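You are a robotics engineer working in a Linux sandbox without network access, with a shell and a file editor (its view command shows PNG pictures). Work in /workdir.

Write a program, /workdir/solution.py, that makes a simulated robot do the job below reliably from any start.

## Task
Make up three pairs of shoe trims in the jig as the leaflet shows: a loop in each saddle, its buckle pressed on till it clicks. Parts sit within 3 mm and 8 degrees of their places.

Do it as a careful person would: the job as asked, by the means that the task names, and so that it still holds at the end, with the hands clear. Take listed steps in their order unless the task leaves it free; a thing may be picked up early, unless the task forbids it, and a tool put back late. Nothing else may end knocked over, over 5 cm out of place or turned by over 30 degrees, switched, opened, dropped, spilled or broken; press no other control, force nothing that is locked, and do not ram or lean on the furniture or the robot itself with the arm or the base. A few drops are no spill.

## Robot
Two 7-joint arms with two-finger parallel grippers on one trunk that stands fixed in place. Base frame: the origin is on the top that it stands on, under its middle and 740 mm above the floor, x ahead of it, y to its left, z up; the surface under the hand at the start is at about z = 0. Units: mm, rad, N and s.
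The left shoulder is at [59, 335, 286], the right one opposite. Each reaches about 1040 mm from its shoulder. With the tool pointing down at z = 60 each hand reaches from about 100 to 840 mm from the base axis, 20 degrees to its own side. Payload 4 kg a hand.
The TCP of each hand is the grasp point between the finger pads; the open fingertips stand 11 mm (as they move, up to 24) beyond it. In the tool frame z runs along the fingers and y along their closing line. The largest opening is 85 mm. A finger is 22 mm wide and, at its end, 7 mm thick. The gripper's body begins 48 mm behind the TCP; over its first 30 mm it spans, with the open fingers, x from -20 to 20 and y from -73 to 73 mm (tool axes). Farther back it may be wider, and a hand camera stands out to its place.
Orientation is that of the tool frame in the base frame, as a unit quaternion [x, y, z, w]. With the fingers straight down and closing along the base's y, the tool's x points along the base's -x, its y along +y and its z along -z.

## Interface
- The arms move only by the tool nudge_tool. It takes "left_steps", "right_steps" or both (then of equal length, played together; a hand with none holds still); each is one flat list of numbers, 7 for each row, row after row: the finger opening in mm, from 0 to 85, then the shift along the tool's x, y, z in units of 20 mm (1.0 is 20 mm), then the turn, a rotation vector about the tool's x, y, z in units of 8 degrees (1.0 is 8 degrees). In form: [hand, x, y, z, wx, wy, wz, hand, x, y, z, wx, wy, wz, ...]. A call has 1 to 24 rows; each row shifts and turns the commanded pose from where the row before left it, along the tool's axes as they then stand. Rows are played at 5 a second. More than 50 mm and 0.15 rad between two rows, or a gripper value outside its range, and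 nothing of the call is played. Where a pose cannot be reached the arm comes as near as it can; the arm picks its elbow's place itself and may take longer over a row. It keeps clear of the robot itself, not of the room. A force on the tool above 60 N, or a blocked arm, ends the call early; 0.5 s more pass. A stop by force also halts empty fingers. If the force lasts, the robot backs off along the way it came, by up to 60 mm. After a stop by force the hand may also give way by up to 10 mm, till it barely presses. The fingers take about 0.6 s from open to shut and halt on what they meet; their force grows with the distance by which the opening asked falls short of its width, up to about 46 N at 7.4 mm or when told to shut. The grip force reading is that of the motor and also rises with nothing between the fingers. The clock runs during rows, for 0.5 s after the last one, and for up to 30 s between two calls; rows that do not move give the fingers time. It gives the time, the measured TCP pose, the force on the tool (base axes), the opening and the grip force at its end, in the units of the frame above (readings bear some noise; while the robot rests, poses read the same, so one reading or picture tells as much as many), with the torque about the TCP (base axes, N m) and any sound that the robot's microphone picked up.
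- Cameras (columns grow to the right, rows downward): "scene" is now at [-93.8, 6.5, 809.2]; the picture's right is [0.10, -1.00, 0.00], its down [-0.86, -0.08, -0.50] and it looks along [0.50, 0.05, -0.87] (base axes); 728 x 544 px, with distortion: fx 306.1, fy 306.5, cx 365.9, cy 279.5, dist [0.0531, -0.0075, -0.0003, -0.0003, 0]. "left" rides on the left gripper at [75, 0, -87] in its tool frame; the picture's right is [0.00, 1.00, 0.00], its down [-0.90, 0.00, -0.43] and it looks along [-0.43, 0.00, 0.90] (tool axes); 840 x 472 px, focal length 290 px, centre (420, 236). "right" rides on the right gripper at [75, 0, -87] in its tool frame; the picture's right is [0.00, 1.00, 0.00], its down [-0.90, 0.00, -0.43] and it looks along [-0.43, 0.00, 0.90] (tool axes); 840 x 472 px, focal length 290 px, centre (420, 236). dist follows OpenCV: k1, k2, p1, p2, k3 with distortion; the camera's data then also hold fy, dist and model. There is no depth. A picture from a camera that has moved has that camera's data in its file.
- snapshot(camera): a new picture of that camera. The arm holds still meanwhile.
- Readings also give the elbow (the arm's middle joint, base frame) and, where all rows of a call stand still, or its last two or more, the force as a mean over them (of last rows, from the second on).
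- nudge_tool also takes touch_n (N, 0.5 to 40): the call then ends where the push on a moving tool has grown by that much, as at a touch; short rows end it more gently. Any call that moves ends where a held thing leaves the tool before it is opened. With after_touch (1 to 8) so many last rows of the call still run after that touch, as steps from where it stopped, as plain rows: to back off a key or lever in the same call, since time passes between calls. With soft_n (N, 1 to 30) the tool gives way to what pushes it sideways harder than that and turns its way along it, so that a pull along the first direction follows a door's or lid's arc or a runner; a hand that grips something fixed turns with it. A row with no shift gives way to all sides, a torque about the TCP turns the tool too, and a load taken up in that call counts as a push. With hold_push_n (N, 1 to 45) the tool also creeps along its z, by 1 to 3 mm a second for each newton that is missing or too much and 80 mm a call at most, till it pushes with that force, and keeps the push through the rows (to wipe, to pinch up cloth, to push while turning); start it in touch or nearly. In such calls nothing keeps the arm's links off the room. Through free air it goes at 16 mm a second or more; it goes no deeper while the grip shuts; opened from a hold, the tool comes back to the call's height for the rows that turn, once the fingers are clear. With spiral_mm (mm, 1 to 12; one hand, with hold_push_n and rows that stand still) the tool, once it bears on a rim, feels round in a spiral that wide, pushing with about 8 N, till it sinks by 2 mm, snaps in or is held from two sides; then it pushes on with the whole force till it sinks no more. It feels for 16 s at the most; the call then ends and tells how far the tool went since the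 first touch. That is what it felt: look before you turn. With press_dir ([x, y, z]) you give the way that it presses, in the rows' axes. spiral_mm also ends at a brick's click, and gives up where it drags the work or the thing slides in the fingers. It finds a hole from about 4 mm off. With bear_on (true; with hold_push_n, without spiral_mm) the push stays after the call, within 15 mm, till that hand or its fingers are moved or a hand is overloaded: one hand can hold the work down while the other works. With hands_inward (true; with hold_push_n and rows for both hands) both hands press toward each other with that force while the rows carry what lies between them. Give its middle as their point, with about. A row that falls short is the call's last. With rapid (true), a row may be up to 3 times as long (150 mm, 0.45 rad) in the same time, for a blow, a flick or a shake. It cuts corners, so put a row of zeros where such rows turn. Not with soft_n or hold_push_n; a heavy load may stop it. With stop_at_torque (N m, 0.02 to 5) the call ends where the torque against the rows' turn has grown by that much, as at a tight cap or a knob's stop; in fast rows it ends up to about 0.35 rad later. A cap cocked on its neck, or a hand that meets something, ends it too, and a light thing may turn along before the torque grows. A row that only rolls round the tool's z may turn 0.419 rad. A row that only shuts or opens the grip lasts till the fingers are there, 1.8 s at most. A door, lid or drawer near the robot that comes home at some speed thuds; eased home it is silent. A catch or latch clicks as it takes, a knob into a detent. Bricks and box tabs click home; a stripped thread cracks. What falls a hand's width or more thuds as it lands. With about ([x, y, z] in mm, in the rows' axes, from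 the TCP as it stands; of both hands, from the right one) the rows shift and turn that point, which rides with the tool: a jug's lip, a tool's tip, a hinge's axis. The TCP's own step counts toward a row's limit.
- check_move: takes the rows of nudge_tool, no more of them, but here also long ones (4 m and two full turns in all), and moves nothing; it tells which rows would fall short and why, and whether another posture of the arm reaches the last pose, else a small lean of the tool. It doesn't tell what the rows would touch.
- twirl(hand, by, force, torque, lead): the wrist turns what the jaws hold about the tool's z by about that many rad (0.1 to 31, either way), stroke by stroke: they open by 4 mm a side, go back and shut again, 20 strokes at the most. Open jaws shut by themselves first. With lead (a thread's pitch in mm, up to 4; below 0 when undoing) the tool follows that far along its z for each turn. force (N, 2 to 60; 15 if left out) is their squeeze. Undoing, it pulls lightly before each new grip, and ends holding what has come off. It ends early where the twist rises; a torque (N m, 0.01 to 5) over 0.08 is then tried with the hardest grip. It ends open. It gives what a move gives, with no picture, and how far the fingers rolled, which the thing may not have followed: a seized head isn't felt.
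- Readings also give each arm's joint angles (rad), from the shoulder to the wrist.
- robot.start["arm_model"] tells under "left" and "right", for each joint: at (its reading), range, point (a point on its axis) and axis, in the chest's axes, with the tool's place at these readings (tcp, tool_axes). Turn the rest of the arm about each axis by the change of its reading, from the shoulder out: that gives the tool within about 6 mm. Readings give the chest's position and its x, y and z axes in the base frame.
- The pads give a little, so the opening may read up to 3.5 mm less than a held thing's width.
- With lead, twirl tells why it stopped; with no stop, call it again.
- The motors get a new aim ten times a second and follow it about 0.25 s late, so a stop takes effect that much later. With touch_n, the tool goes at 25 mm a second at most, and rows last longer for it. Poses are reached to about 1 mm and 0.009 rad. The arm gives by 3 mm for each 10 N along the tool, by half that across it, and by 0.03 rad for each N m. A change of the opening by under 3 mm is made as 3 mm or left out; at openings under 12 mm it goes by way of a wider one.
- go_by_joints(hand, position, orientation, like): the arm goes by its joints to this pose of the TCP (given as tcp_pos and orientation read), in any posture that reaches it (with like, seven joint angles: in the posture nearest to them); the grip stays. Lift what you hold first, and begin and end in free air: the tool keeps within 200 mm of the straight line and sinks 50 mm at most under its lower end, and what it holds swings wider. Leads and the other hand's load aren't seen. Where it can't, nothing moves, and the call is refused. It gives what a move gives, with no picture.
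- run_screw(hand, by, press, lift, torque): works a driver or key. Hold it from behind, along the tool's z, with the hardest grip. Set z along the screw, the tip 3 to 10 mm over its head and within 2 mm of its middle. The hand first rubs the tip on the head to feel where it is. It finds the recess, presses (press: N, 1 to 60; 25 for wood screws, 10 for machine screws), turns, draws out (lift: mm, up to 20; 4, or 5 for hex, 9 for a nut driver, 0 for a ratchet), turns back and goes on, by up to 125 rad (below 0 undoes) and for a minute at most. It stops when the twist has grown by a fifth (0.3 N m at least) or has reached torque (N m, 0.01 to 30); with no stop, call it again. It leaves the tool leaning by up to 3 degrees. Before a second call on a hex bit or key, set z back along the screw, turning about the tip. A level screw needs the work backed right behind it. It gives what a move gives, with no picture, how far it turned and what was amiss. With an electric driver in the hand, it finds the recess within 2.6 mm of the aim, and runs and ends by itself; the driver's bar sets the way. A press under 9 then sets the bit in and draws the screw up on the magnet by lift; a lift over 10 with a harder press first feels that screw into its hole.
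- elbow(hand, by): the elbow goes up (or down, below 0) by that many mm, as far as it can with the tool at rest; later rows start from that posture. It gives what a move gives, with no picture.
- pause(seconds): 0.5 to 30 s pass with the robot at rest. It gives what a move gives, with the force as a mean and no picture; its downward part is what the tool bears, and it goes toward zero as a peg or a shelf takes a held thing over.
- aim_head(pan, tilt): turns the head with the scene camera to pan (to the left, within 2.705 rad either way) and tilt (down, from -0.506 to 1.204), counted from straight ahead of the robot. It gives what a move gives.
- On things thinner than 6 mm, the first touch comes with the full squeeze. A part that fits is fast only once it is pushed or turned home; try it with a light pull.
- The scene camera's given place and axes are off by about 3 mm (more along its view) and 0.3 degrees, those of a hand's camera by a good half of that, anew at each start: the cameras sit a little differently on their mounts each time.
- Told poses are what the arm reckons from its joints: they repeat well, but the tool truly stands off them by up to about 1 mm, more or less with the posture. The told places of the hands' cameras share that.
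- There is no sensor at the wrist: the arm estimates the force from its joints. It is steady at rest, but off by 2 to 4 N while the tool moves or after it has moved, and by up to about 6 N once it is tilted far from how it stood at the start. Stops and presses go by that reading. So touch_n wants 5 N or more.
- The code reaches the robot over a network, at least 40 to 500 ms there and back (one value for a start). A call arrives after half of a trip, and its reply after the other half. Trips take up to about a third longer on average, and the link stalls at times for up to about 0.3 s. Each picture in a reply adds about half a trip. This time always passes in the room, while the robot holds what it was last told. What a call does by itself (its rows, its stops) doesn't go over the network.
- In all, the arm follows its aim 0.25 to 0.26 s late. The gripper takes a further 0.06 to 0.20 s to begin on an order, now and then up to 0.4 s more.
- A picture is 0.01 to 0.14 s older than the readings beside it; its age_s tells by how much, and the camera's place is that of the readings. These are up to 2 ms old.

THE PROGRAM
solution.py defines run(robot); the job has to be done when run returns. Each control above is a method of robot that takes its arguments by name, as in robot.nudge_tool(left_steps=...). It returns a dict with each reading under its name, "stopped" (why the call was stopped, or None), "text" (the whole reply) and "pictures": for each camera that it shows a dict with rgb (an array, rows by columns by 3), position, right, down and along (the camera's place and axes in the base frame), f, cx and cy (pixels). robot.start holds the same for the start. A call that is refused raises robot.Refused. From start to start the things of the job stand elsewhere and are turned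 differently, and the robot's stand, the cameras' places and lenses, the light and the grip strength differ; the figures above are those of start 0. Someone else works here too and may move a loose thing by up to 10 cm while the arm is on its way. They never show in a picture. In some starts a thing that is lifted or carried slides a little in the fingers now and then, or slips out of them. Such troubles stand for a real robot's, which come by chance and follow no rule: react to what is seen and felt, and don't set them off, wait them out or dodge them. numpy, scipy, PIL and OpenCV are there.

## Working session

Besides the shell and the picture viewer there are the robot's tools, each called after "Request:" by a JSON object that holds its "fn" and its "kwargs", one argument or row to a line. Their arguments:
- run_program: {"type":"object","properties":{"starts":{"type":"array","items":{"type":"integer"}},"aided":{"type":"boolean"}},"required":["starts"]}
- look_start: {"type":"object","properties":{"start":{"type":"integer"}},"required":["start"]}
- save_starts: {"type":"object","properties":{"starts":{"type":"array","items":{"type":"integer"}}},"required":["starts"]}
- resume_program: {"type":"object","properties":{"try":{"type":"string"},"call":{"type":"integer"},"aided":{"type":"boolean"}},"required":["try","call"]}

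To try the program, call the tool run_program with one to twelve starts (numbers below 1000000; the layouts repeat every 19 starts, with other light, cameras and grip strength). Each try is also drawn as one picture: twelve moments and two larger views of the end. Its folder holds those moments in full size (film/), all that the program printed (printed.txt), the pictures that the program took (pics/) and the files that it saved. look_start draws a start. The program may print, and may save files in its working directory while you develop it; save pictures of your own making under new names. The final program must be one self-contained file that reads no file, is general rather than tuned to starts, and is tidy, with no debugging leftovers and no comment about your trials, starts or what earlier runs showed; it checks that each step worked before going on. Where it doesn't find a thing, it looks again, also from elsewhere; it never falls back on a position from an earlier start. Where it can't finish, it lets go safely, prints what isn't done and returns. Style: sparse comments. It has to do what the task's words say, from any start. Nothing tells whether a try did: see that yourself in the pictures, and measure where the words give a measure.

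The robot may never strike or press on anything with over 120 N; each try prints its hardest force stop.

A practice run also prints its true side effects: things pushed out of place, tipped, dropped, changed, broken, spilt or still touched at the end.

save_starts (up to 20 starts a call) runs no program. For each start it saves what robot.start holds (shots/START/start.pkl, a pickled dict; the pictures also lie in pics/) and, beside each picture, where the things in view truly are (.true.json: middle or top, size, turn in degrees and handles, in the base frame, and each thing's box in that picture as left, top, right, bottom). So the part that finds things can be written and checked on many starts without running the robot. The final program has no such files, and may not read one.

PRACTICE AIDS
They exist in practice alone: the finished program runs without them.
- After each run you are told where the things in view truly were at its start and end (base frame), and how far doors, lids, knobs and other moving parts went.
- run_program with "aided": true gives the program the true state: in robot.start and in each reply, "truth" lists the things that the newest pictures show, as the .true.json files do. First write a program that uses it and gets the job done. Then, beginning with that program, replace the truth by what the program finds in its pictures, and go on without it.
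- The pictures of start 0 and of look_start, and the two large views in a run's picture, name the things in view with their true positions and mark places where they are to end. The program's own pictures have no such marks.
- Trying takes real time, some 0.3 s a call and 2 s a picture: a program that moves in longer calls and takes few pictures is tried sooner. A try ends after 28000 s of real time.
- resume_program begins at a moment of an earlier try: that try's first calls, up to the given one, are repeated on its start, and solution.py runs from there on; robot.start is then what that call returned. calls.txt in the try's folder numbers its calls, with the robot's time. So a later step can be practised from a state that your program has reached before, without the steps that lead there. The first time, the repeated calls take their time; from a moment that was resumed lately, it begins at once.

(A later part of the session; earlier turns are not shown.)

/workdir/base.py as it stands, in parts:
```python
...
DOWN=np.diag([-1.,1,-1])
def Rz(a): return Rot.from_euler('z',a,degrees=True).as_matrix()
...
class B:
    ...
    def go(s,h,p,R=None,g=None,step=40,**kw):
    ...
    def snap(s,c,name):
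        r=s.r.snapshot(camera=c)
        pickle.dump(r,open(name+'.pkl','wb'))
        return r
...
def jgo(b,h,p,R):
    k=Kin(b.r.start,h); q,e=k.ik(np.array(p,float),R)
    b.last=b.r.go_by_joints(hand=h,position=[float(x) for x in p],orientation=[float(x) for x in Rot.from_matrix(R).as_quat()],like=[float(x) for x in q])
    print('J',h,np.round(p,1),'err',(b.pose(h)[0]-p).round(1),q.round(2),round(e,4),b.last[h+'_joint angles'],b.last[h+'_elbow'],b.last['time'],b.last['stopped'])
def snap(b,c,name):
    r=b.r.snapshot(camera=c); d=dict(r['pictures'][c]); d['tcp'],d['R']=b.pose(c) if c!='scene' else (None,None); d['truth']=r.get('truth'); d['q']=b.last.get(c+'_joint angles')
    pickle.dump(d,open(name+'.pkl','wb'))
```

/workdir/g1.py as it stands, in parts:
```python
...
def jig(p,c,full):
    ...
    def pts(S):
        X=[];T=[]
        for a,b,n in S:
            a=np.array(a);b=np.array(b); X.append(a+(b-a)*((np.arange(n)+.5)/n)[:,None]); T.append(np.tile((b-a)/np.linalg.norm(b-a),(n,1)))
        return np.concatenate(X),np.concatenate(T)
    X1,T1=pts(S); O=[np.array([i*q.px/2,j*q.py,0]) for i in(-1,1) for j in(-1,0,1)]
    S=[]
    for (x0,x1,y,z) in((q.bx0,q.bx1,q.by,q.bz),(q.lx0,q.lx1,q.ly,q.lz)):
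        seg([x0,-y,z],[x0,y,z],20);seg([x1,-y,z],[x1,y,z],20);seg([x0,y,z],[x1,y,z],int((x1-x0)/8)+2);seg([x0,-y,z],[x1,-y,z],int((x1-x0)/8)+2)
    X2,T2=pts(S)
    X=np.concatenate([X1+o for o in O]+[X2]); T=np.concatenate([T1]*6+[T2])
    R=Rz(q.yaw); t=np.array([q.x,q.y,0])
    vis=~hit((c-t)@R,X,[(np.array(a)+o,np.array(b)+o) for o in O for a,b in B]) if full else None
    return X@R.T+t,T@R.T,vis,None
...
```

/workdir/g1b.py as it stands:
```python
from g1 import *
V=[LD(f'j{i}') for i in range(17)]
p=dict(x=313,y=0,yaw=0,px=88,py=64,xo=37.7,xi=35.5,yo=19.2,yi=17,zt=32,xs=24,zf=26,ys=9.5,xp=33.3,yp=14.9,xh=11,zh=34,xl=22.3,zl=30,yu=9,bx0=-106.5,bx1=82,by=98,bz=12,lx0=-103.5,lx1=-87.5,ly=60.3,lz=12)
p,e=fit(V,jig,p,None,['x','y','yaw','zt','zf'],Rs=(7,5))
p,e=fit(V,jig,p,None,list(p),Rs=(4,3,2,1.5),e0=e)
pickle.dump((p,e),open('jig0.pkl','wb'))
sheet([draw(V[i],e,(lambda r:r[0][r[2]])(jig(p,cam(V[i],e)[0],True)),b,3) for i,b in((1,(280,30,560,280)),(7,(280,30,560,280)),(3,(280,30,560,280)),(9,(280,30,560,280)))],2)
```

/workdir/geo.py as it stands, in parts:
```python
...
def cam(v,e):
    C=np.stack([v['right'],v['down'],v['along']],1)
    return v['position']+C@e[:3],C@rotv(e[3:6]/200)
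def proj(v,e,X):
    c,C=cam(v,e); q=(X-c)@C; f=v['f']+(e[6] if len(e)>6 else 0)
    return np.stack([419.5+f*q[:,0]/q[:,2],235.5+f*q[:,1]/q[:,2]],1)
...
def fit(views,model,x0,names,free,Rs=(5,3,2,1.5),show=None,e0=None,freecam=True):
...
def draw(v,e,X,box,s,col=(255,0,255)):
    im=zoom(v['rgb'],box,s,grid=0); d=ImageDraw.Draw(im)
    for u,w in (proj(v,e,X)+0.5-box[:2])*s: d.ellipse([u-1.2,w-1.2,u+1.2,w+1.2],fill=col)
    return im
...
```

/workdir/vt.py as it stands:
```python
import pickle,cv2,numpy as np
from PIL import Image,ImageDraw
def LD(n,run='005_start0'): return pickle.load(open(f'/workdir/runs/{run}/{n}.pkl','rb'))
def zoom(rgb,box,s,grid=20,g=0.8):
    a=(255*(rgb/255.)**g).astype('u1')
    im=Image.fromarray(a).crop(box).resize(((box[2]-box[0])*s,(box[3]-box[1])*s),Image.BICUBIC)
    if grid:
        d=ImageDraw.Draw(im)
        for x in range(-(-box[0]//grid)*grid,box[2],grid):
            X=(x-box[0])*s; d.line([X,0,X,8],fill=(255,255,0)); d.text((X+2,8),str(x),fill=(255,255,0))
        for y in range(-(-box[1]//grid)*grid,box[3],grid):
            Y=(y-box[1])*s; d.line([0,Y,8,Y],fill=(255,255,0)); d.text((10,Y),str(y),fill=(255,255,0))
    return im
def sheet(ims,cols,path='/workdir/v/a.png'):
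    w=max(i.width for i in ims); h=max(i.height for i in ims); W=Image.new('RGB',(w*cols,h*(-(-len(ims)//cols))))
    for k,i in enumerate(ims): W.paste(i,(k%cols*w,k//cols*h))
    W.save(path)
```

View /workdir/v/a.png

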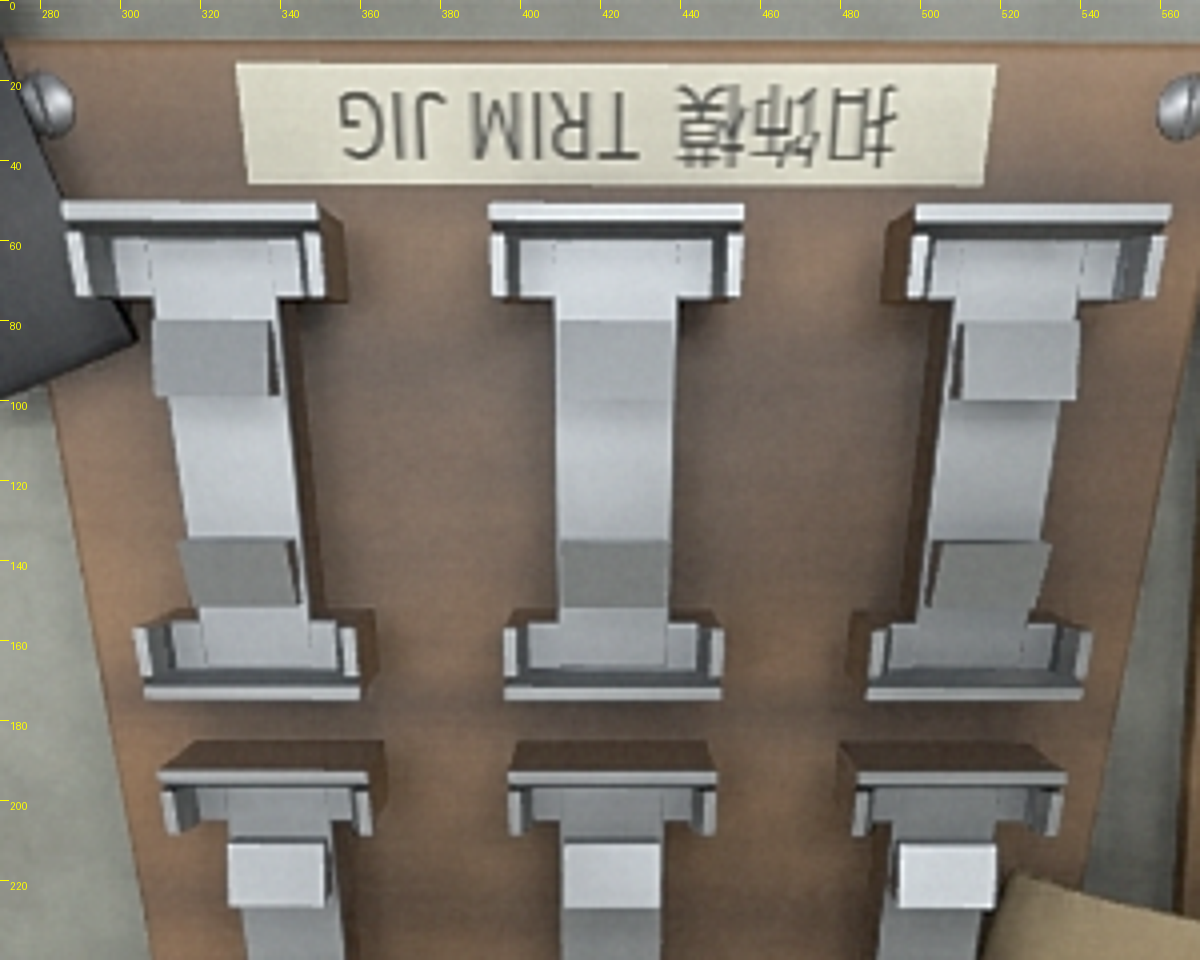

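```bash
cd /workdir; sed -i 's|int((x1-x0)/8)+2|(20 if y>80 else 3)|g' g1.py; export OMP_NUM_THREADS=1; python3 g1b.py 2>&1 | tail -7
```

```text
5 8012 med 0.539 [-2.21 -0.74  0.62  0.45  0.31  0.13 -0.74]
{'x': 311.62, 'y': 0.27, 'yaw': 0.01, 'px': 88.0, 'py': 64.0, 'xo': 37.7, 'xi': 35.5, 'yo': 19.2, 'yi': 17.0, 'zt': 32.88, 'xs': 24.0, 'zf': 26.08, 'ys': 9.5, 'xp': 33.3, 'yp': 14.9, 'xh': 11.0, 'zh': 34.0, 'xl': 22.3, 'zl': 30.0, 'yu': 9.0, 'bx0': -106.5, 'bx1': 82.0, 'by': 98.0, 'bz': 12.0, 'lx0': -103.5, 'lx1': -87.5, 'ly': 60.3, 'lz': 12.0}
4 7927 med 0.255 [-2.4  -0.78  0.55  0.4   0.41  0.18 -0.32]
3 7900 med 0.243 [-2.39 -0.78  0.56  0.4   0.4   0.16 -0.32]
2 7838 med 0.234 [-2.39 -0.78  0.56  0.41  0.4   0.15 -0.31]
1.5 7794 med 0.232 [-2.38 -0.78  0.55  0.41  0.4   0.13 -0.3 ]
{'x': 311.4, 'y': 0.24, 'yaw': 0.02, 'px': 88.06, 'py': 64.09, 'xo': 37.4, 'xi': 35.24, 'yo': 19.1, 'yi': 16.95, 'zt': 32.99, 'xs': 25.37, 'zf': 25.66, 'ys': 9.85, 'xp': 33.38, 'yp': 15.1, 'xh': 10.95, 'zh': 34.06, 'xl': 22.06, 'zl': 30.17, 'yu': 8.8, 'bx0': -105.88, 'bx1': 82.49, 'by': 99.68, 'bz': 11.2, 'lx0': -102.58, 'lx1': -86.49, 'ly': 60.01, 'lz': 12.52}
```

View /workdir/v/a.png

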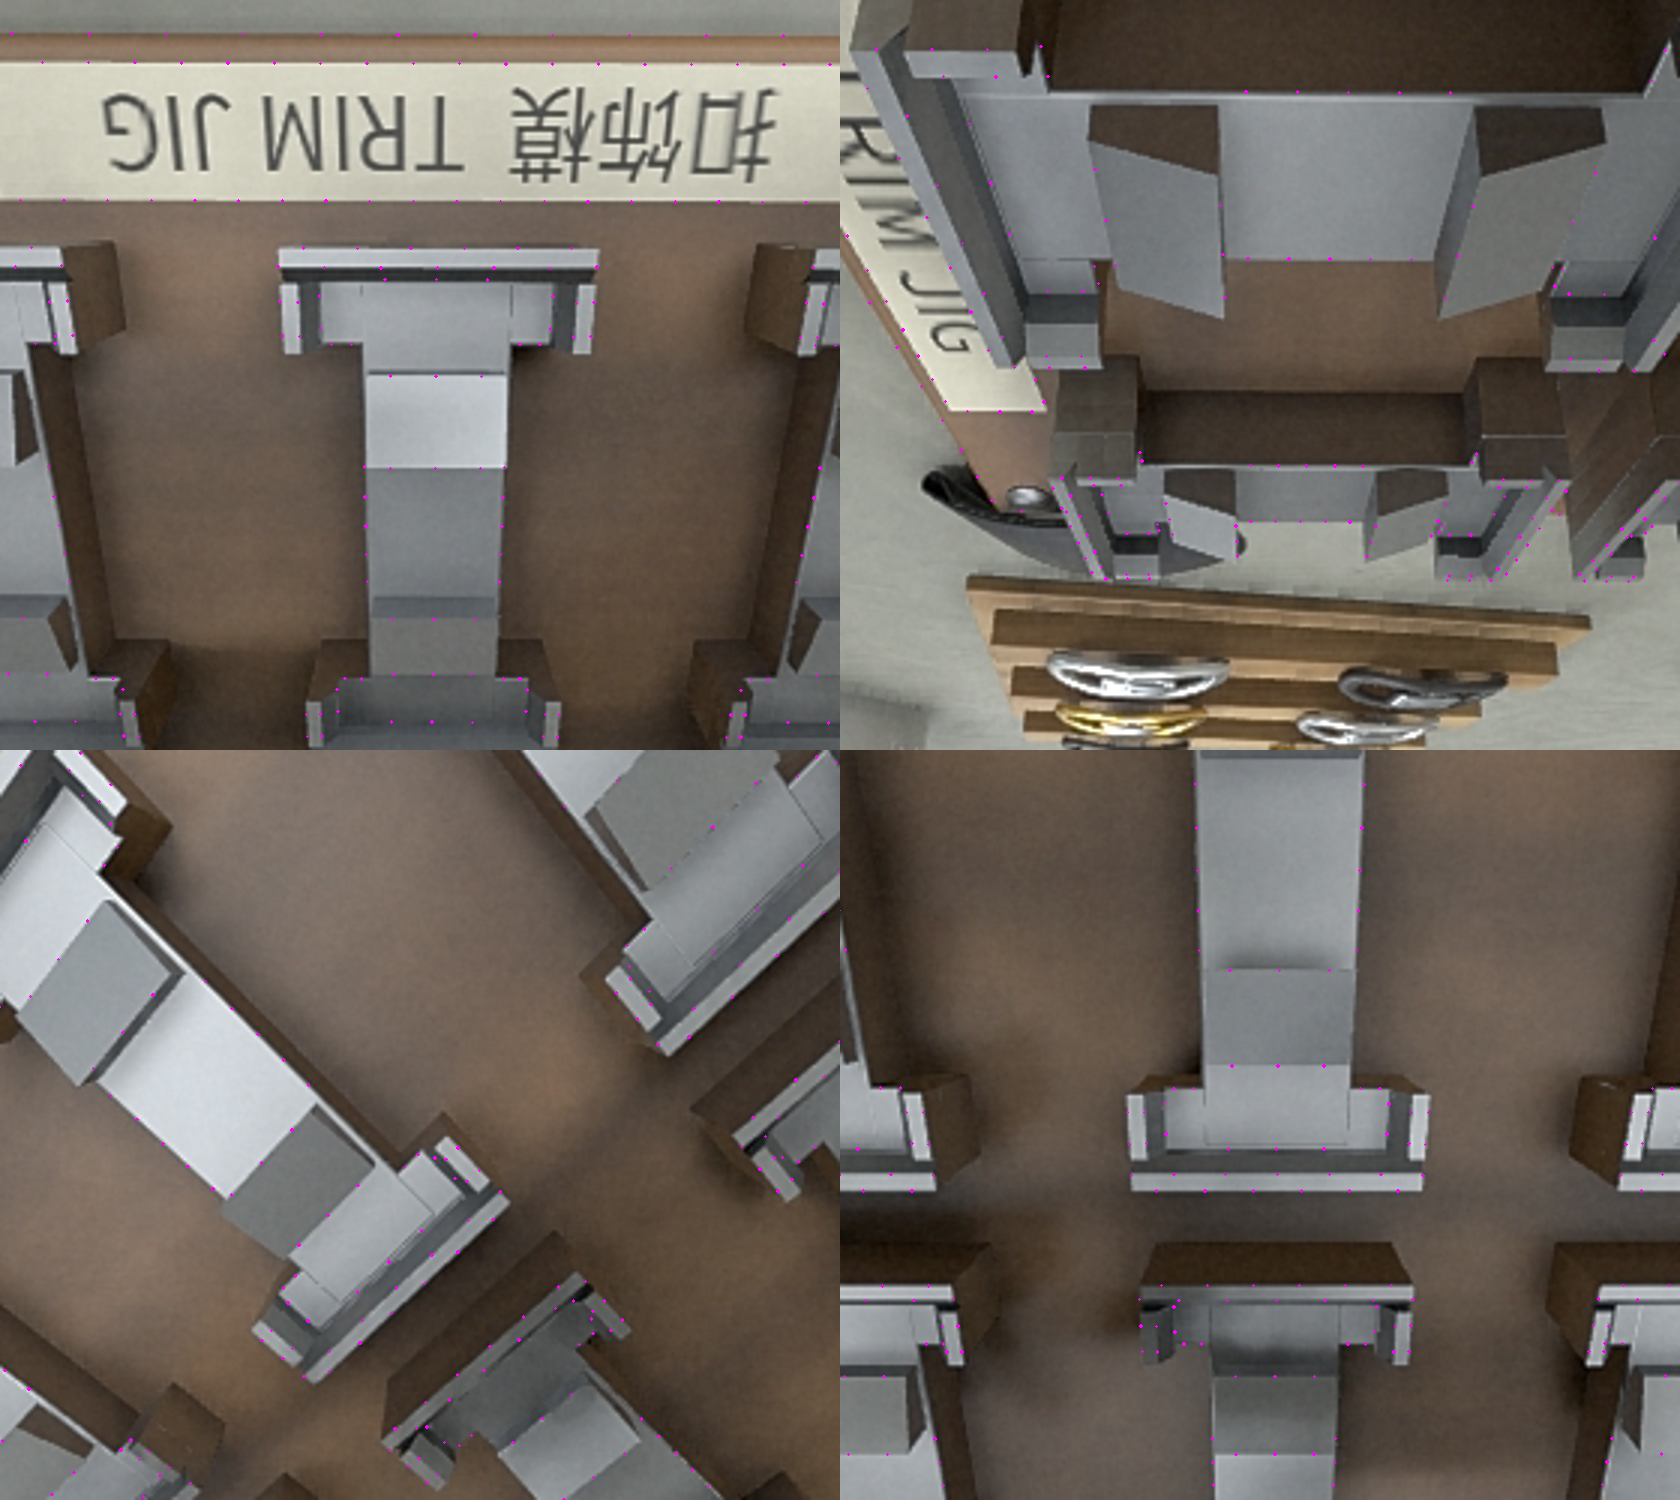

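```bash
cd /workdir; python3 - <<'E'
from geo import *
p,e=pickle.load(open('jig0.pkl','rb'))
def crop(n,X,w=70,h=70,s=4):
    v=LD(n); u=proj(v,e,np.array([X],float))[0].astype(int)
    return zoom(v['rgb'],(u[0]-w,u[1]-h,u[0]+w,u[1]+h),s,grid=0,g=0.7)
sheet([crop('j20',[368,330,6],100,100,3),crop('j25',[274,214,24],50,50,6),crop('j26',[274,214,24],50,50,6),crop('j42',[302,-263,23],60,60,5),crop('j45',[302,-263,23],75,75,4),crop('j46',[313,-204,23],50,50,6)],3)
E
```

```text
(no output)
```

View /workdir/v/a.png

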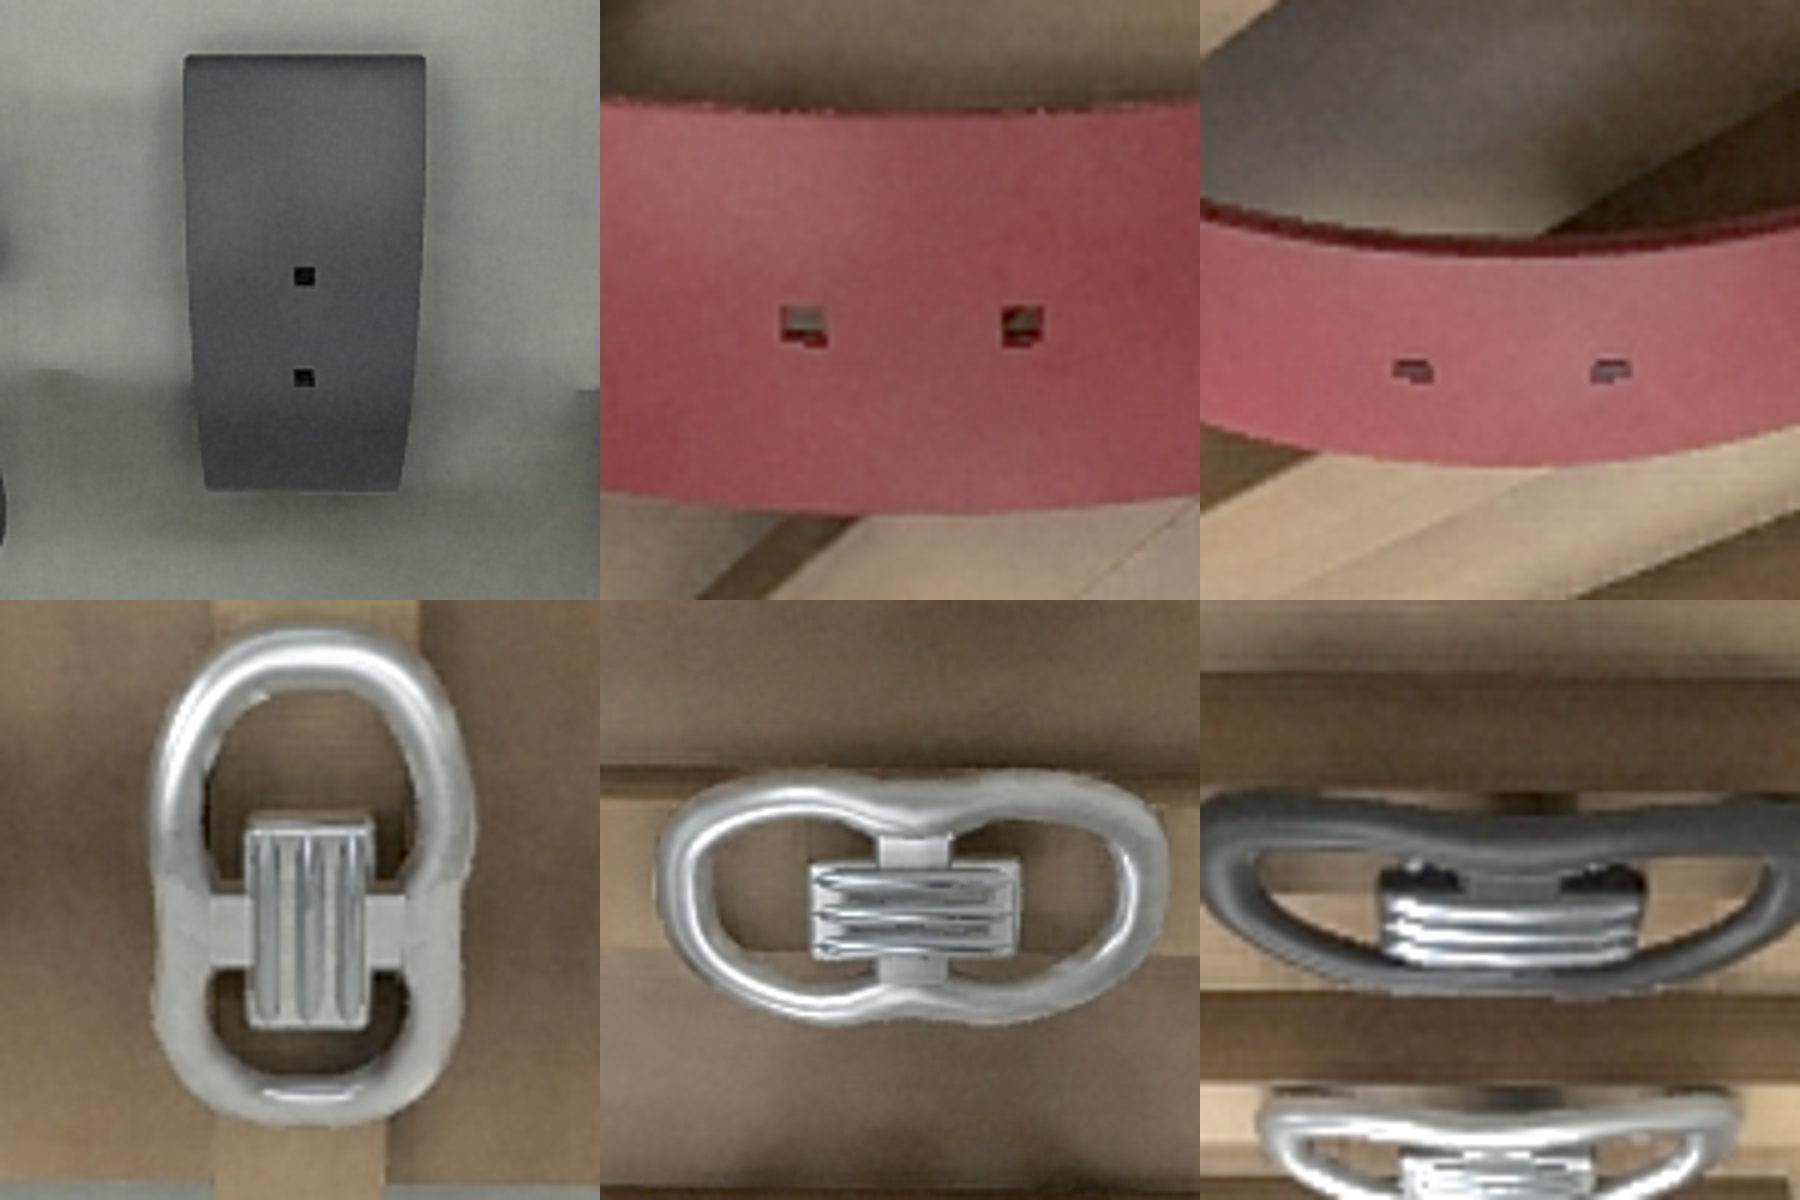

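```bash
cd /workdir; export OMP_NUM_THREADS=1; cat > g2.py <<'E'
from geo import *
p0,e=pickle.load(open('jig0.pkl','rb'))
class P:
    def __init__(s,p): s.__dict__.update(p)
def pose(q): return Rot.from_euler('ZYX',[q.yaw,q.pitch,q.roll],degrees=True).as_matrix(),np.array([q.x,q.y,q.z])
def loop(p,c,full):
    q=P(p); R,t=pose(q); c=(c-t)@R
    zt=lambda x:6-q.a*(x/30)**2-q.b*(x/30)**4; dz=lambda x:-2*q.a*x/900-4*q.b*x**3/30**4
    X=[];T=[]
    xs=np.linspace(-30,30,21)
    for sy in(-1,1):
        X+=[[x,sy*q.w,zt(x)] for x in xs]; T+=[[1,0,dz(x)] for x in xs]
    for sx in(-1,1):
        o=np.array([sx*q.xe,q.ze]); d=o-c[[0,2]]; d/=np.linalg.norm(d); n=np.array([-d[1],d[0]]); n*=np.sign(n[0]*sx); k=o+n*q.re
        X+=[[k[0],y,k[1]] for y in np.linspace(-12,12,9)]; T+=[[0,1,0]]*9
        for s in(-1,1):
            x=sx*q.xh+s*q.hx; X+=[[x,0,zt(x)]]*3; T+=[[0,1,0]]*3; X+=[[sx*q.xh,s*q.hy,zt(q.xh)]]*3; T+=[[1,0,0]]*3
    X=np.array(X);T=np.array(T,float)
    return X@R.T+t,T@R.T,np.ones(len(X),bool),None
def buckle(p,c,full):
    q=P(p); R,t=pose(q); c=(c-t)@R
    from scipy.interpolate import CubicSpline
    K=np.array([[q.x0,0],[q.x1,q.y1],[q.x2,q.y2],[15,q.y3],[9,q.y4],[4,q.y5],[0,q.y6]])
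    K=np.r_[K,K[-2::-1]*[-1,1]]; K=np.r_[K,K[-2::-1]*[1,-1]]
    sp=CubicSpline(np.arange(25),K,bc_type='periodic'); u=np.arange(0,24,1/3); C=sp(u); D=sp(u,1)
    C=np.c_[C,q.z0-q.k*(C[:,0]/25)**2]; D=np.c_[D,-2*q.k*C[:,0]*D[:,0]/625]; D/=np.linalg.norm(D,axis=1)[:,None]
    U=np.c_[2*q.k*C[:,0]/625,0*u,1+0*u]; U/=np.linalg.norm(U,axis=1)[:,None]; O=np.cross(D,U)
    N=np.cross(D,c-C); a=(N*O).sum(1); b=(N*U).sum(1); X=[]
    for s in(1,-1):
        A=s*a;B=s*b; h=np.where(B>0,q.rb,q.rc); m=np.hypot(A*q.ra,B*h)
        X.append(C+O*(A*q.ra**2/m)[:,None]+U*(B*h*h/m)[:,None])
    vis=np.r_[np.ones(len(u),bool),abs(C[:,0])>5]
    Y=[];T=[]
    for s in(-1,1):
        for x in(-9,-7,-5.5,5.5,7,9): Y.append([x,s*q.py,q.pz-q.k*(x/25)**2]);T.append([1,0,0])
        for y in(-4,-2,0,2,4): Y.append([s*q.px,y,q.pz-q.k*(q.px/25)**2]);T.append([0,1,0])
        for y in(-8,-7,7,8): Y.append([s*q.bx,y,q.bz]);T.append([0,1,0])
    X=np.r_[X[0],X[1],Y]; T=np.r_[D,D,T]
    return X@R.T+t,T@R.T,np.r_[vis,np.ones(len(Y),bool)],None
V=[LD(f'j{i}') for i in(23,24,25,26,27,28,29,30)]
p=dict(x=274,y=214,z=24,yaw=145,pitch=0,roll=0,a=8,b=0.5,w=14.5,xe=31,ze=-4,re=2,xh=7.5,hx=1.3,hy=1.3)
p,_=fit(V,loop,p,None,['x','y','yaw'],Rs=(5,),e0=e,freecam=False)
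p,_=fit(V,loop,p,None,['x','y','z','yaw','a','b','w','xe','ze','re','xh','hx','hy'],Rs=(3,2,1.5),e0=e,freecam=False)
ims=[]
def cr(v,m,p,w=75,s=4):
    u=proj(v,e,np.array([[p['x'],p['y'],p['z']]]))[0].astype(int); r=m(p,cam(v,e)[0],1)
    ims.append(draw(v,e,r[0][r[2]],np.array([u[0]-w,u[1]-w,u[0]+w,u[1]+w]),s,(0,255,255)))
for i in(0,2,3): cr(V[i],loop,p,100,3)
V=[LD(f'j{i}') for i in(20,21,22)]
p2=dict(p,x=368,y=330,z=6,yaw=0)
p2,_=fit(V,loop,p2,None,['x','y','z','yaw','a','b','w','xe','ze','re','xh','hx','hy'],Rs=(3,2,1.5),e0=e,freecam=False)
V=[LD(f'j{i}') for i in(40,41,42,43,44,45,46,47)]
b=dict(x=302,y=-263,z=22.5,yaw=-9,pitch=0,roll=0,x0=25.2,x1=24.2,y1=4.5,x2=20.8,y2=8.6,y3=11,y4=11.7,y5=11.2,y6=10.8,z0=1,k=4.3,ra=2.75,rb=2.75,rc=0.5,px=11,py=5.5,pz=3,bx=3.5,bz=2.5)
b,_=fit(V,buckle,b,None,['x','y','z','yaw'],Rs=(5,),e0=e,freecam=False)
b,_=fit(V,buckle,b,None,[k for k in b if k not in('pitch','roll','z','y1','y2')],Rs=(4,3,2,2,1.5),e0=e,freecam=False)
for i in(2,5,6): cr(V[i],buckle,b)
b2=dict(b,x=313,y=-204,yaw=-11)
b2,_=fit(V,buckle,b2,None,['x','y','z','yaw'],Rs=(5,),e0=e,freecam=False)
b2,_=fit(V,buckle,b2,None,[k for k in b if k not in('pitch','roll','z','y1','y2')],Rs=(4,3,2,2,1.5),e0=e,freecam=False)
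sheet(ims,3)
E
python3 g2.py | grep '{'
```

```text
{'x': 274.84, 'y': 214.31, 'z': 24.0, 'yaw': 144.91, 'pitch': 0.0, 'roll': 0.0, 'a': 8.0, 'b': 0.5, 'w': 14.5, 'xe': 31.0, 'ze': -4.0, 're': 2.0, 'xh': 7.5, 'hx': 1.3, 'hy': 1.3}
{'x': 274.94, 'y': 214.49, 'z': 24.32, 'yaw': 144.86, 'pitch': 0.0, 'roll': 0.0, 'a': 6.3, 'b': 0.24, 'w': 14.55, 'xe': 29.22, 'ze': -3.5, 're': 3.47, 'xh': 7.33, 'hx': 1.4, 'hy': 1.28}
{'x': 368.58, 'y': 330.08, 'z': 6.22, 'yaw': 0.07, 'pitch': 0.0, 'roll': 0.0, 'a': 5.51, 'b': 1.18, 'w': 14.52, 'xe': 30.65, 'ze': -3.3, 're': 2.19, 'xh': 7.39, 'hx': 1.36, 'hy': 1.31}
{'x': 302.62, 'y': -262.77, 'z': 22.31, 'yaw': -8.97, 'pitch': 0.0, 'roll': 0.0, 'x0': 25.2, 'x1': 24.2, 'y1': 4.5, 'x2': 20.8, 'y2': 8.6, 'y3': 11.0, 'y4': 11.7, 'y5': 11.2, 'y6': 10.8, 'z0': 1.0, 'k': 4.3, 'ra': 2.75, 'rb': 2.75, 'rc': 0.5, 'px': 11.0, 'py': 5.5, 'pz': 3.0, 'bx': 3.5, 'bz': 2.5}
{'x': 302.88, 'y': -262.71, 'z': 22.31, 'yaw': -9.27, 'pitch': 0.0, 'roll': 0.0, 'x0': 25.36, 'x1': 24.72, 'y1': 4.5, 'x2': 20.42, 'y2': 8.6, 'y3': 11.14, 'y4': 11.87, 'y5': 11.2, 'y6': 10.93, 'z0': 1.57, 'k': 5.12, 'ra': 2.47, 'rb': 2.19, 'rc': 1.69, 'px': 10.69, 'py': 5.59, 'pz': 3.65, 'bx': 3.76, 'bz': 3.05}
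{'x': 313.04, 'y': -203.71, 'z': 22.44, 'yaw': -10.78, 'pitch': 0.0, 'roll': 0.0, 'x0': 25.36, 'x1': 24.72, 'y1': 4.5, 'x2': 20.42, 'y2': 8.6, 'y3': 11.14, 'y4': 11.87, 'y5': 11.2, 'y6': 10.93, 'z0': 1.57, 'k': 5.12, 'ra': 2.47, 'rb': 2.19, 'rc': 1.69, 'px': 10.69, 'py': 5.59, 'pz': 3.65, 'bx': 3.76, 'bz': 3.05}
{'x': 313.07, 'y': -203.66, 'z': 22.44, 'yaw': -10.79, 'pitch': 0.0, 'roll': 0.0, 'x0': 25.23, 'x1': 24.58, 'y1': 4.5, 'x2': 21.01, 'y2': 8.6, 'y3': 11.16, 'y4': 11.89, 'y5': 11.16, 'y6': 11.0, 'z0': 1.23, 'k': 4.69, 'ra': 2.45, 'rb': 2.35, 'rc': 1.45, 'px': 10.35, 'py': 4.75, 'pz': 3.78, 'bx': 3.89, 'bz': 3.31}
```

View /workdir/v/a.png

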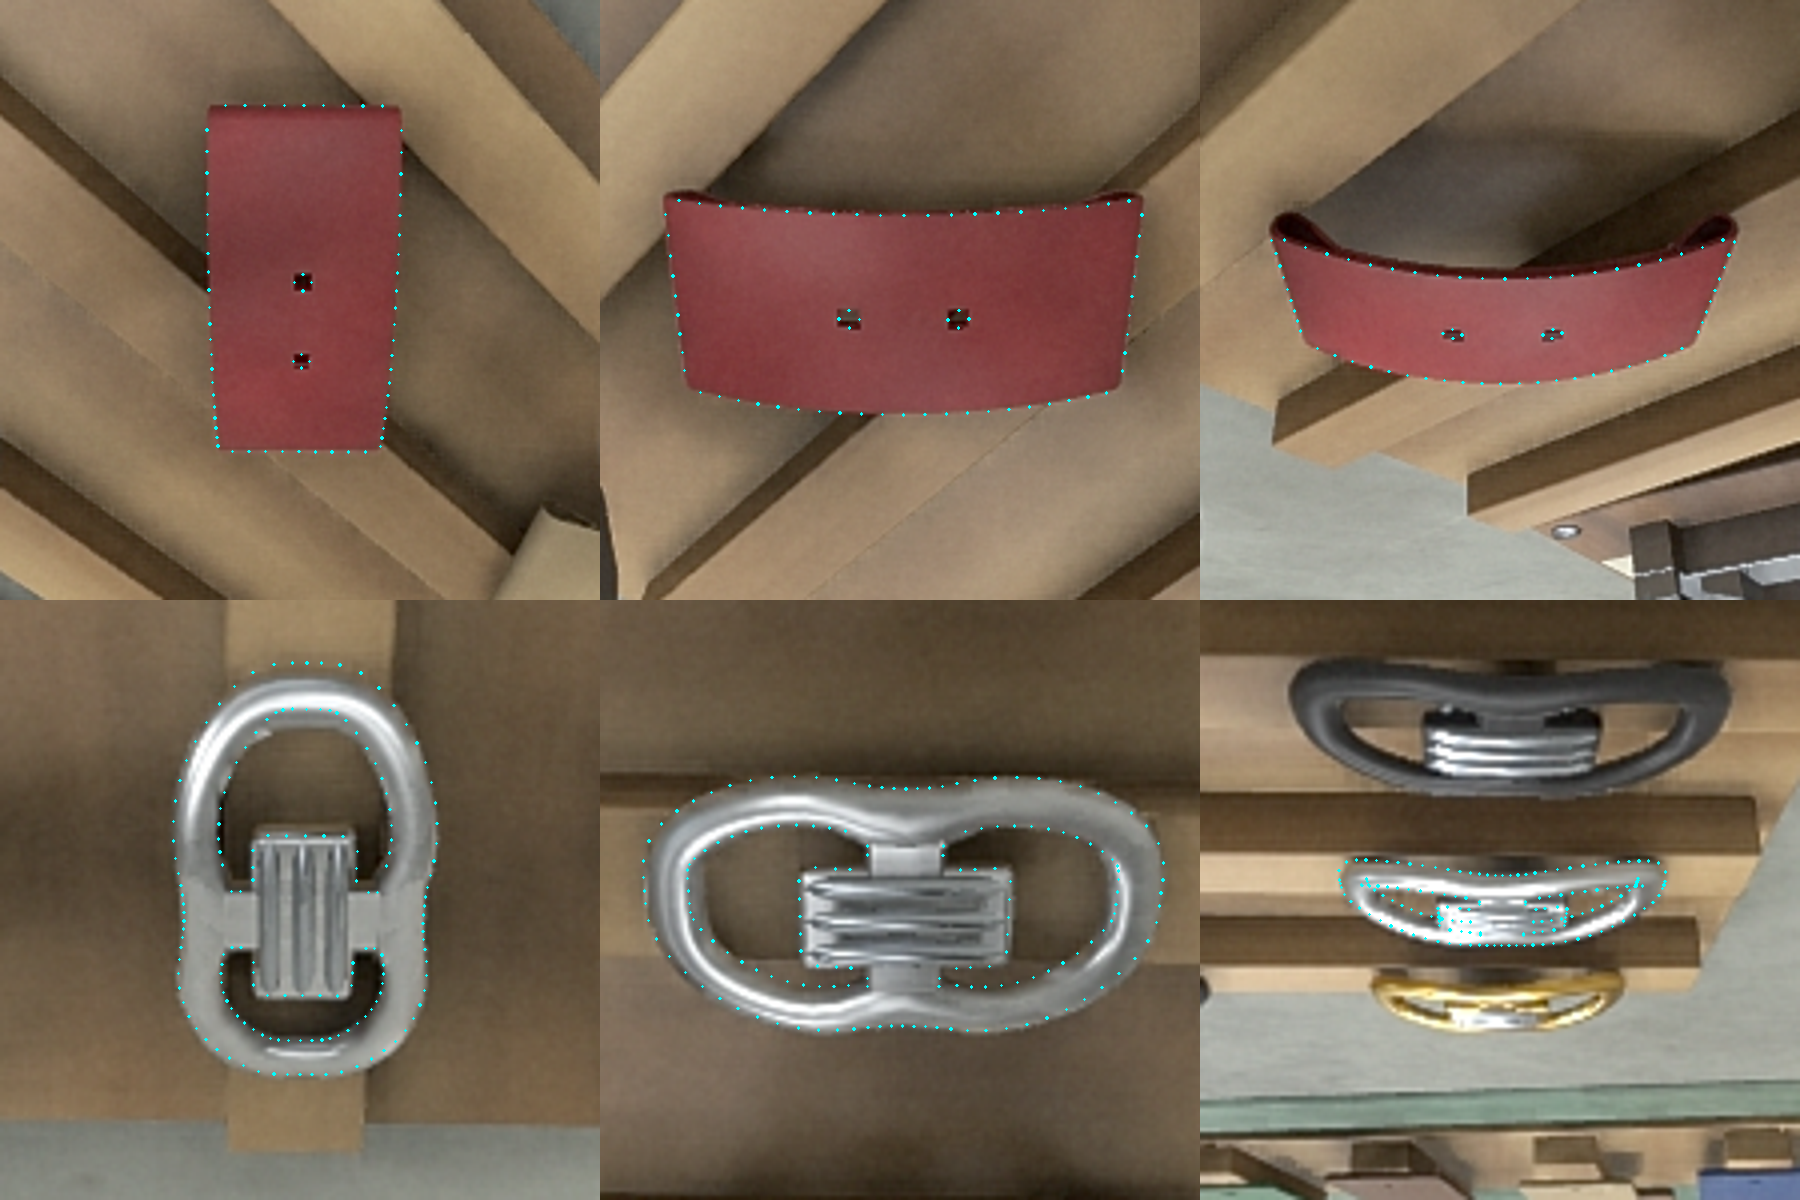

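```bash
cd /workdir; export OMP_NUM_THREADS=1; python3 - <<'E'
s=open('g2.py').read()
s=s[:s.index("V=[LD(f'j{i}') for i in(23")]
open('g2m.py','w').write(s)
E
cat > g2b.py <<'E'
from g2m import *
V=[LD(f'j{i}') for i in(40,41,42,43,44,45,47)]
b=dict(x=302,y=-263,z=22.5,yaw=-9,pitch=0,roll=0,x0=24.2,x1=23.4,y1=4.5,x2=20.2,y2=8.6,y3=11,y4=11.8,y5=11.2,y6=10.8,z0=1,k=4.3,ra=2.6,rb=2.6,rc=0.5,px=10.5,py=5.5,pz=3.5,bx=3.7,bz=3)
ims=[]
def cr(v,m,p,w=75,s=4):
    u=proj(v,e,np.array([[p['x'],p['y'],p['z']]]))[0].astype(int); r=m(p,cam(v,e)[0],1)
    ims.append(draw(v,e,r[0][r[2]],np.array([u[0]-w,u[1]-w,u[0]+w,u[1]+w]),s,(0,255,255)))
for x,y,yaw,ids in((302,-263,-9,(2,5)),(313,-204,-11,(0,4)),(214,-248,-8,(6,)),(292,-322,-7,(1,))):
    q=dict(b,x=x+.3,y=y,yaw=yaw)
    q,_=fit(V,buckle,q,None,['x','y','z','yaw'],Rs=(5,3),e0=e,freecam=False)
    q,_=fit(V,buckle,q,None,[k for k in b if k not in('pitch','roll','z','y1','y2')],Rs=(4,3,2,2,1.5),e0=e,freecam=False)
    for i in ids: cr(V[i],buckle,q)
sheet(ims,3)
E
python3 g2b.py | grep '{' | sed -n '2~2p'
```

```text
{'x': 303.22, 'y': -262.81, 'z': 22.48, 'yaw': -8.96, 'pitch': 0.0, 'roll': 0.0, 'x0': 24.47, 'x1': 23.83, 'y1': 4.5, 'x2': 20.57, 'y2': 8.6, 'y3': 11.13, 'y4': 11.91, 'y5': 11.16, 'y6': 11.01, 'z0': 1.69, 'k': 4.1, 'ra': 2.46, 'rb': 1.23, 'rc': 2.93, 'px': 10.58, 'py': 5.58, 'pz': 3.1, 'bx': 3.48, 'bz': 2.95}
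{'x': 313.05, 'y': -203.64, 'z': 22.69, 'yaw': -10.73, 'pitch': 0.0, 'roll': 0.0, 'x0': 24.89, 'x1': 24.55, 'y1': 4.5, 'x2': 20.8, 'y2': 8.6, 'y3': 11.16, 'y4': 11.8, 'y5': 11.08, 'y6': 10.89, 'z0': 1.26, 'k': 4.67, 'ra': 2.5, 'rb': 2.09, 'rc': 2.58, 'px': 10.33, 'py': 4.72, 'pz': 3.54, 'bx': 3.87, 'bz': 3.1}
{'x': 214.24, 'y': -247.34, 'z': 22.68, 'yaw': -7.85, 'pitch': 0.0, 'roll': 0.0, 'x0': 25.13, 'x1': 24.45, 'y1': 4.5, 'x2': 21.05, 'y2': 8.6, 'y3': 11.22, 'y4': 11.96, 'y5': 11.24, 'y6': 11.06, 'z0': 1.46, 'k': 4.66, 'ra': 2.54, 'rb': 2.42, 'rc': -2.26, 'px': 10.47, 'py': 5.38, 'pz': 3.47, 'bx': 3.55, 'bz': 2.85}
{'x': 292.57, 'y': -321.8, 'z': 22.69, 'yaw': -6.83, 'pitch': 0.0, 'roll': 0.0, 'x0': 24.96, 'x1': 24.35, 'y1': 4.5, 'x2': 20.96, 'y2': 8.6, 'y3': 11.15, 'y4': 11.95, 'y5': 11.12, 'y6': 10.94, 'z0': 1.28, 'k': 4.32, 'ra': 2.76, 'rb': 1.93, 'rc': 1.56, 'px': 10.5, 'py': 5.56, 'pz': 3.13, 'bx': 3.71, 'bz': 2.49}
```

View /workdir/v/a.png

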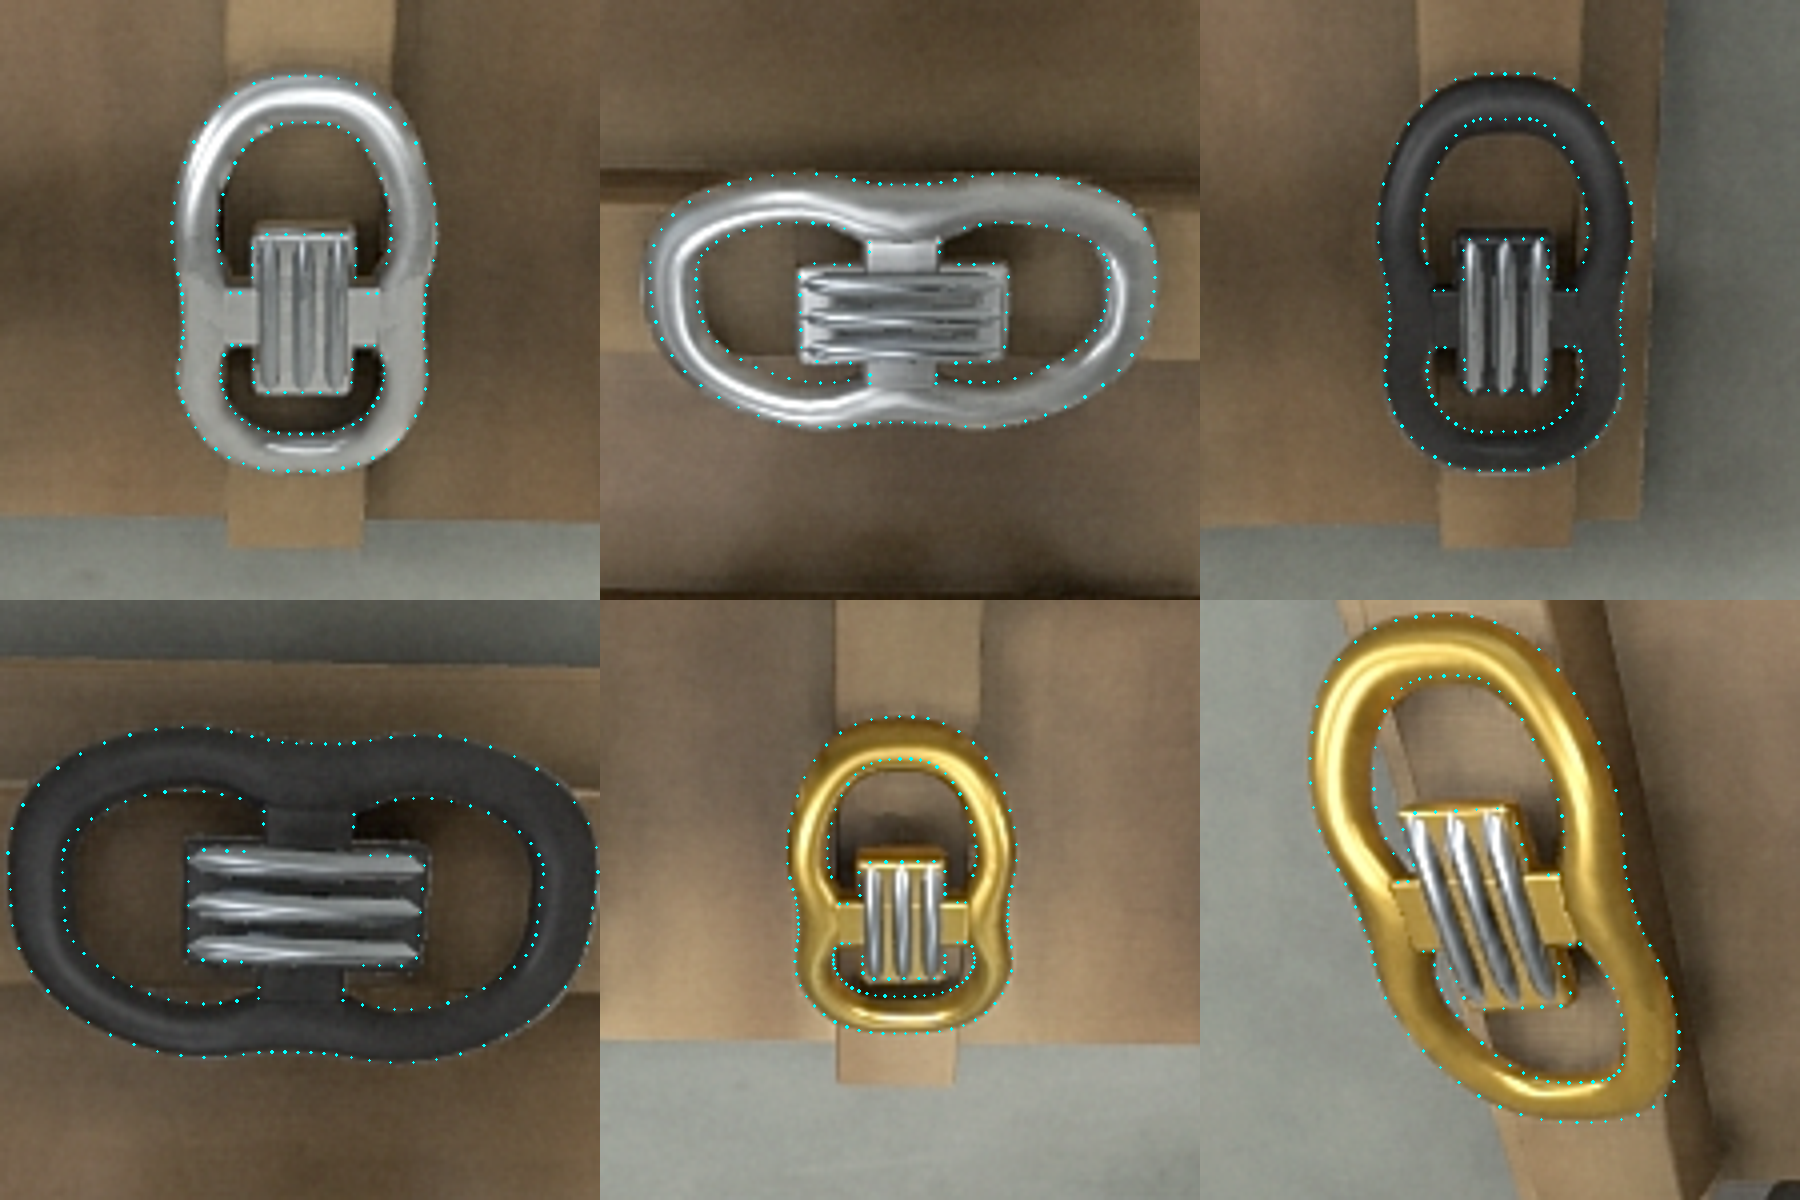

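```bash
cd /workdir; cat > ex4.py <<'E'
def run(robot):
    b=B(robot)
    def st(tag,h='left'):
        p,R=b.pose(h); print(tag,p,np.degrees(Rot.from_matrix(R@DOWN.T).as_rotvec()).round(2),'F',b.last[h+'_ft_force'],'w',b.last[h+'_grip_width'],b.last[h+'_grasp_force'],b.last['time'],b.last['stopped'],{k:v for k,v in b.last.items() if not k.startswith(('left','right','chest','head','time','text','stopped','pictures','truth'))})
    def raw(tag,rows,**kw):
        b.last=robot.nudge_tool(left_steps=[float(x) for r in rows for x in r],**kw); st(tag)
    b.go('right',[350,-400,300],DOWN)
    jgo(b,'left',[380,280,200],Rz(-30)@DOWN)
    b.go('left',[368.6,330.1,60],DOWN,g=45); st('a')
    for i in range(3): raw('zero',[[45,0,0,0,0,0,0]])
    for i in range(5): raw('+.2',[[45,0.01,0,0,0,0,0]])
    for i in range(5): raw('-.2',[[45,-0.01,0,0,0,0,0]])
    for i in range(2): raw('+1y',[[45,0,0.05,0,0,0,0]]); raw('-1y',[[45,0,-0.05,0,0,0,0]])
    b.last=robot.pause(seconds=1); st('pause')
    raw('down',[[45,0,0,.5,0,0,0]]); raw('up',[[45,0,0,-.5,0,0,0]]); raw('down',[[45,0,0,.5,0,0,0]]); raw('up',[[45,0,0,-.5,0,0,0]])
    for i in range(3): b.go('left',[368.6,330.1,60],DOWN)
    b.go('left',[368.6,330.1,26],DOWN); b.go('left',[368.6,330.1,26],DOWN); snap(b,'left','g0')
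    b.go('left',[368.6,330.1,26],DOWN,g=0); st('grip'); snap(b,'left','g1')
    b.go('left',[368.6,330.1,100],DOWN); st('lift'); snap(b,'left','g2')
    b.go('left',[355.4,0.2,100],DOWN); b.go('left',[355.4,0.2,64],DOWN); b.go('left',[355.4,0.2,64],DOWN); snap(b,'left','g3')
    b.go('left',[355.4,0.2,48],DOWN,step=2,touch_n=6); st('placed'); snap(b,'left','g4')
    b.go('left',b.pose('left')[0],g=40); b.go('left',[355.4,0.2,75],DOWN); snap(b,'left','g5')
    b.go('left',[330,-100,100],DOWN); jgo(b,'left',[313,-204,90],Rz(-11)@DOWN)
    b.go('left',[313,-203.7,45],Rz(-10.8)@DOWN); b.go('left',[313,-203.7,45],Rz(-10.8)@DOWN); snap(b,'left','g6')
    b.go('left',[313,-203.7,45],Rz(-10.8)@DOWN,g=0); st('grip'); snap(b,'left','g7')
    b.go('left',[313,-203.7,90]); snap(b,'left','g8')
    b.go('left',[355.4,0.2,90],DOWN);  b.go('left',[355.4,0.2,67],DOWN); b.go('left',[355.4,0.2,67],DOWN); snap(b,'left','g9')
    for i in range(14):
        raw('push',[[0,0,0,0.05,0,0,0]]); 
        if i in(5,9,13): snap(b,'left',f'p{i}')
    print(b.last['text'])
    b.go('left',b.pose('left')[0],g=40); b.go('left',[355.4,0.2,85],DOWN); snap(b,'left','g10')
    b.go('left',[355.4,0.2,72],DOWN,g=0); 
    for i in range(18):
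        raw('press',[[0,0,0,0.05,0,0,0]])
        if 'click' in b.last['text']: print(b.last['text'])
    b.go('left',[355.4,0.2,85],DOWN,g=60); snap(b,'left','g11')
E
cat base.py ex4.py > solution.py
```

```text
(no output)
```

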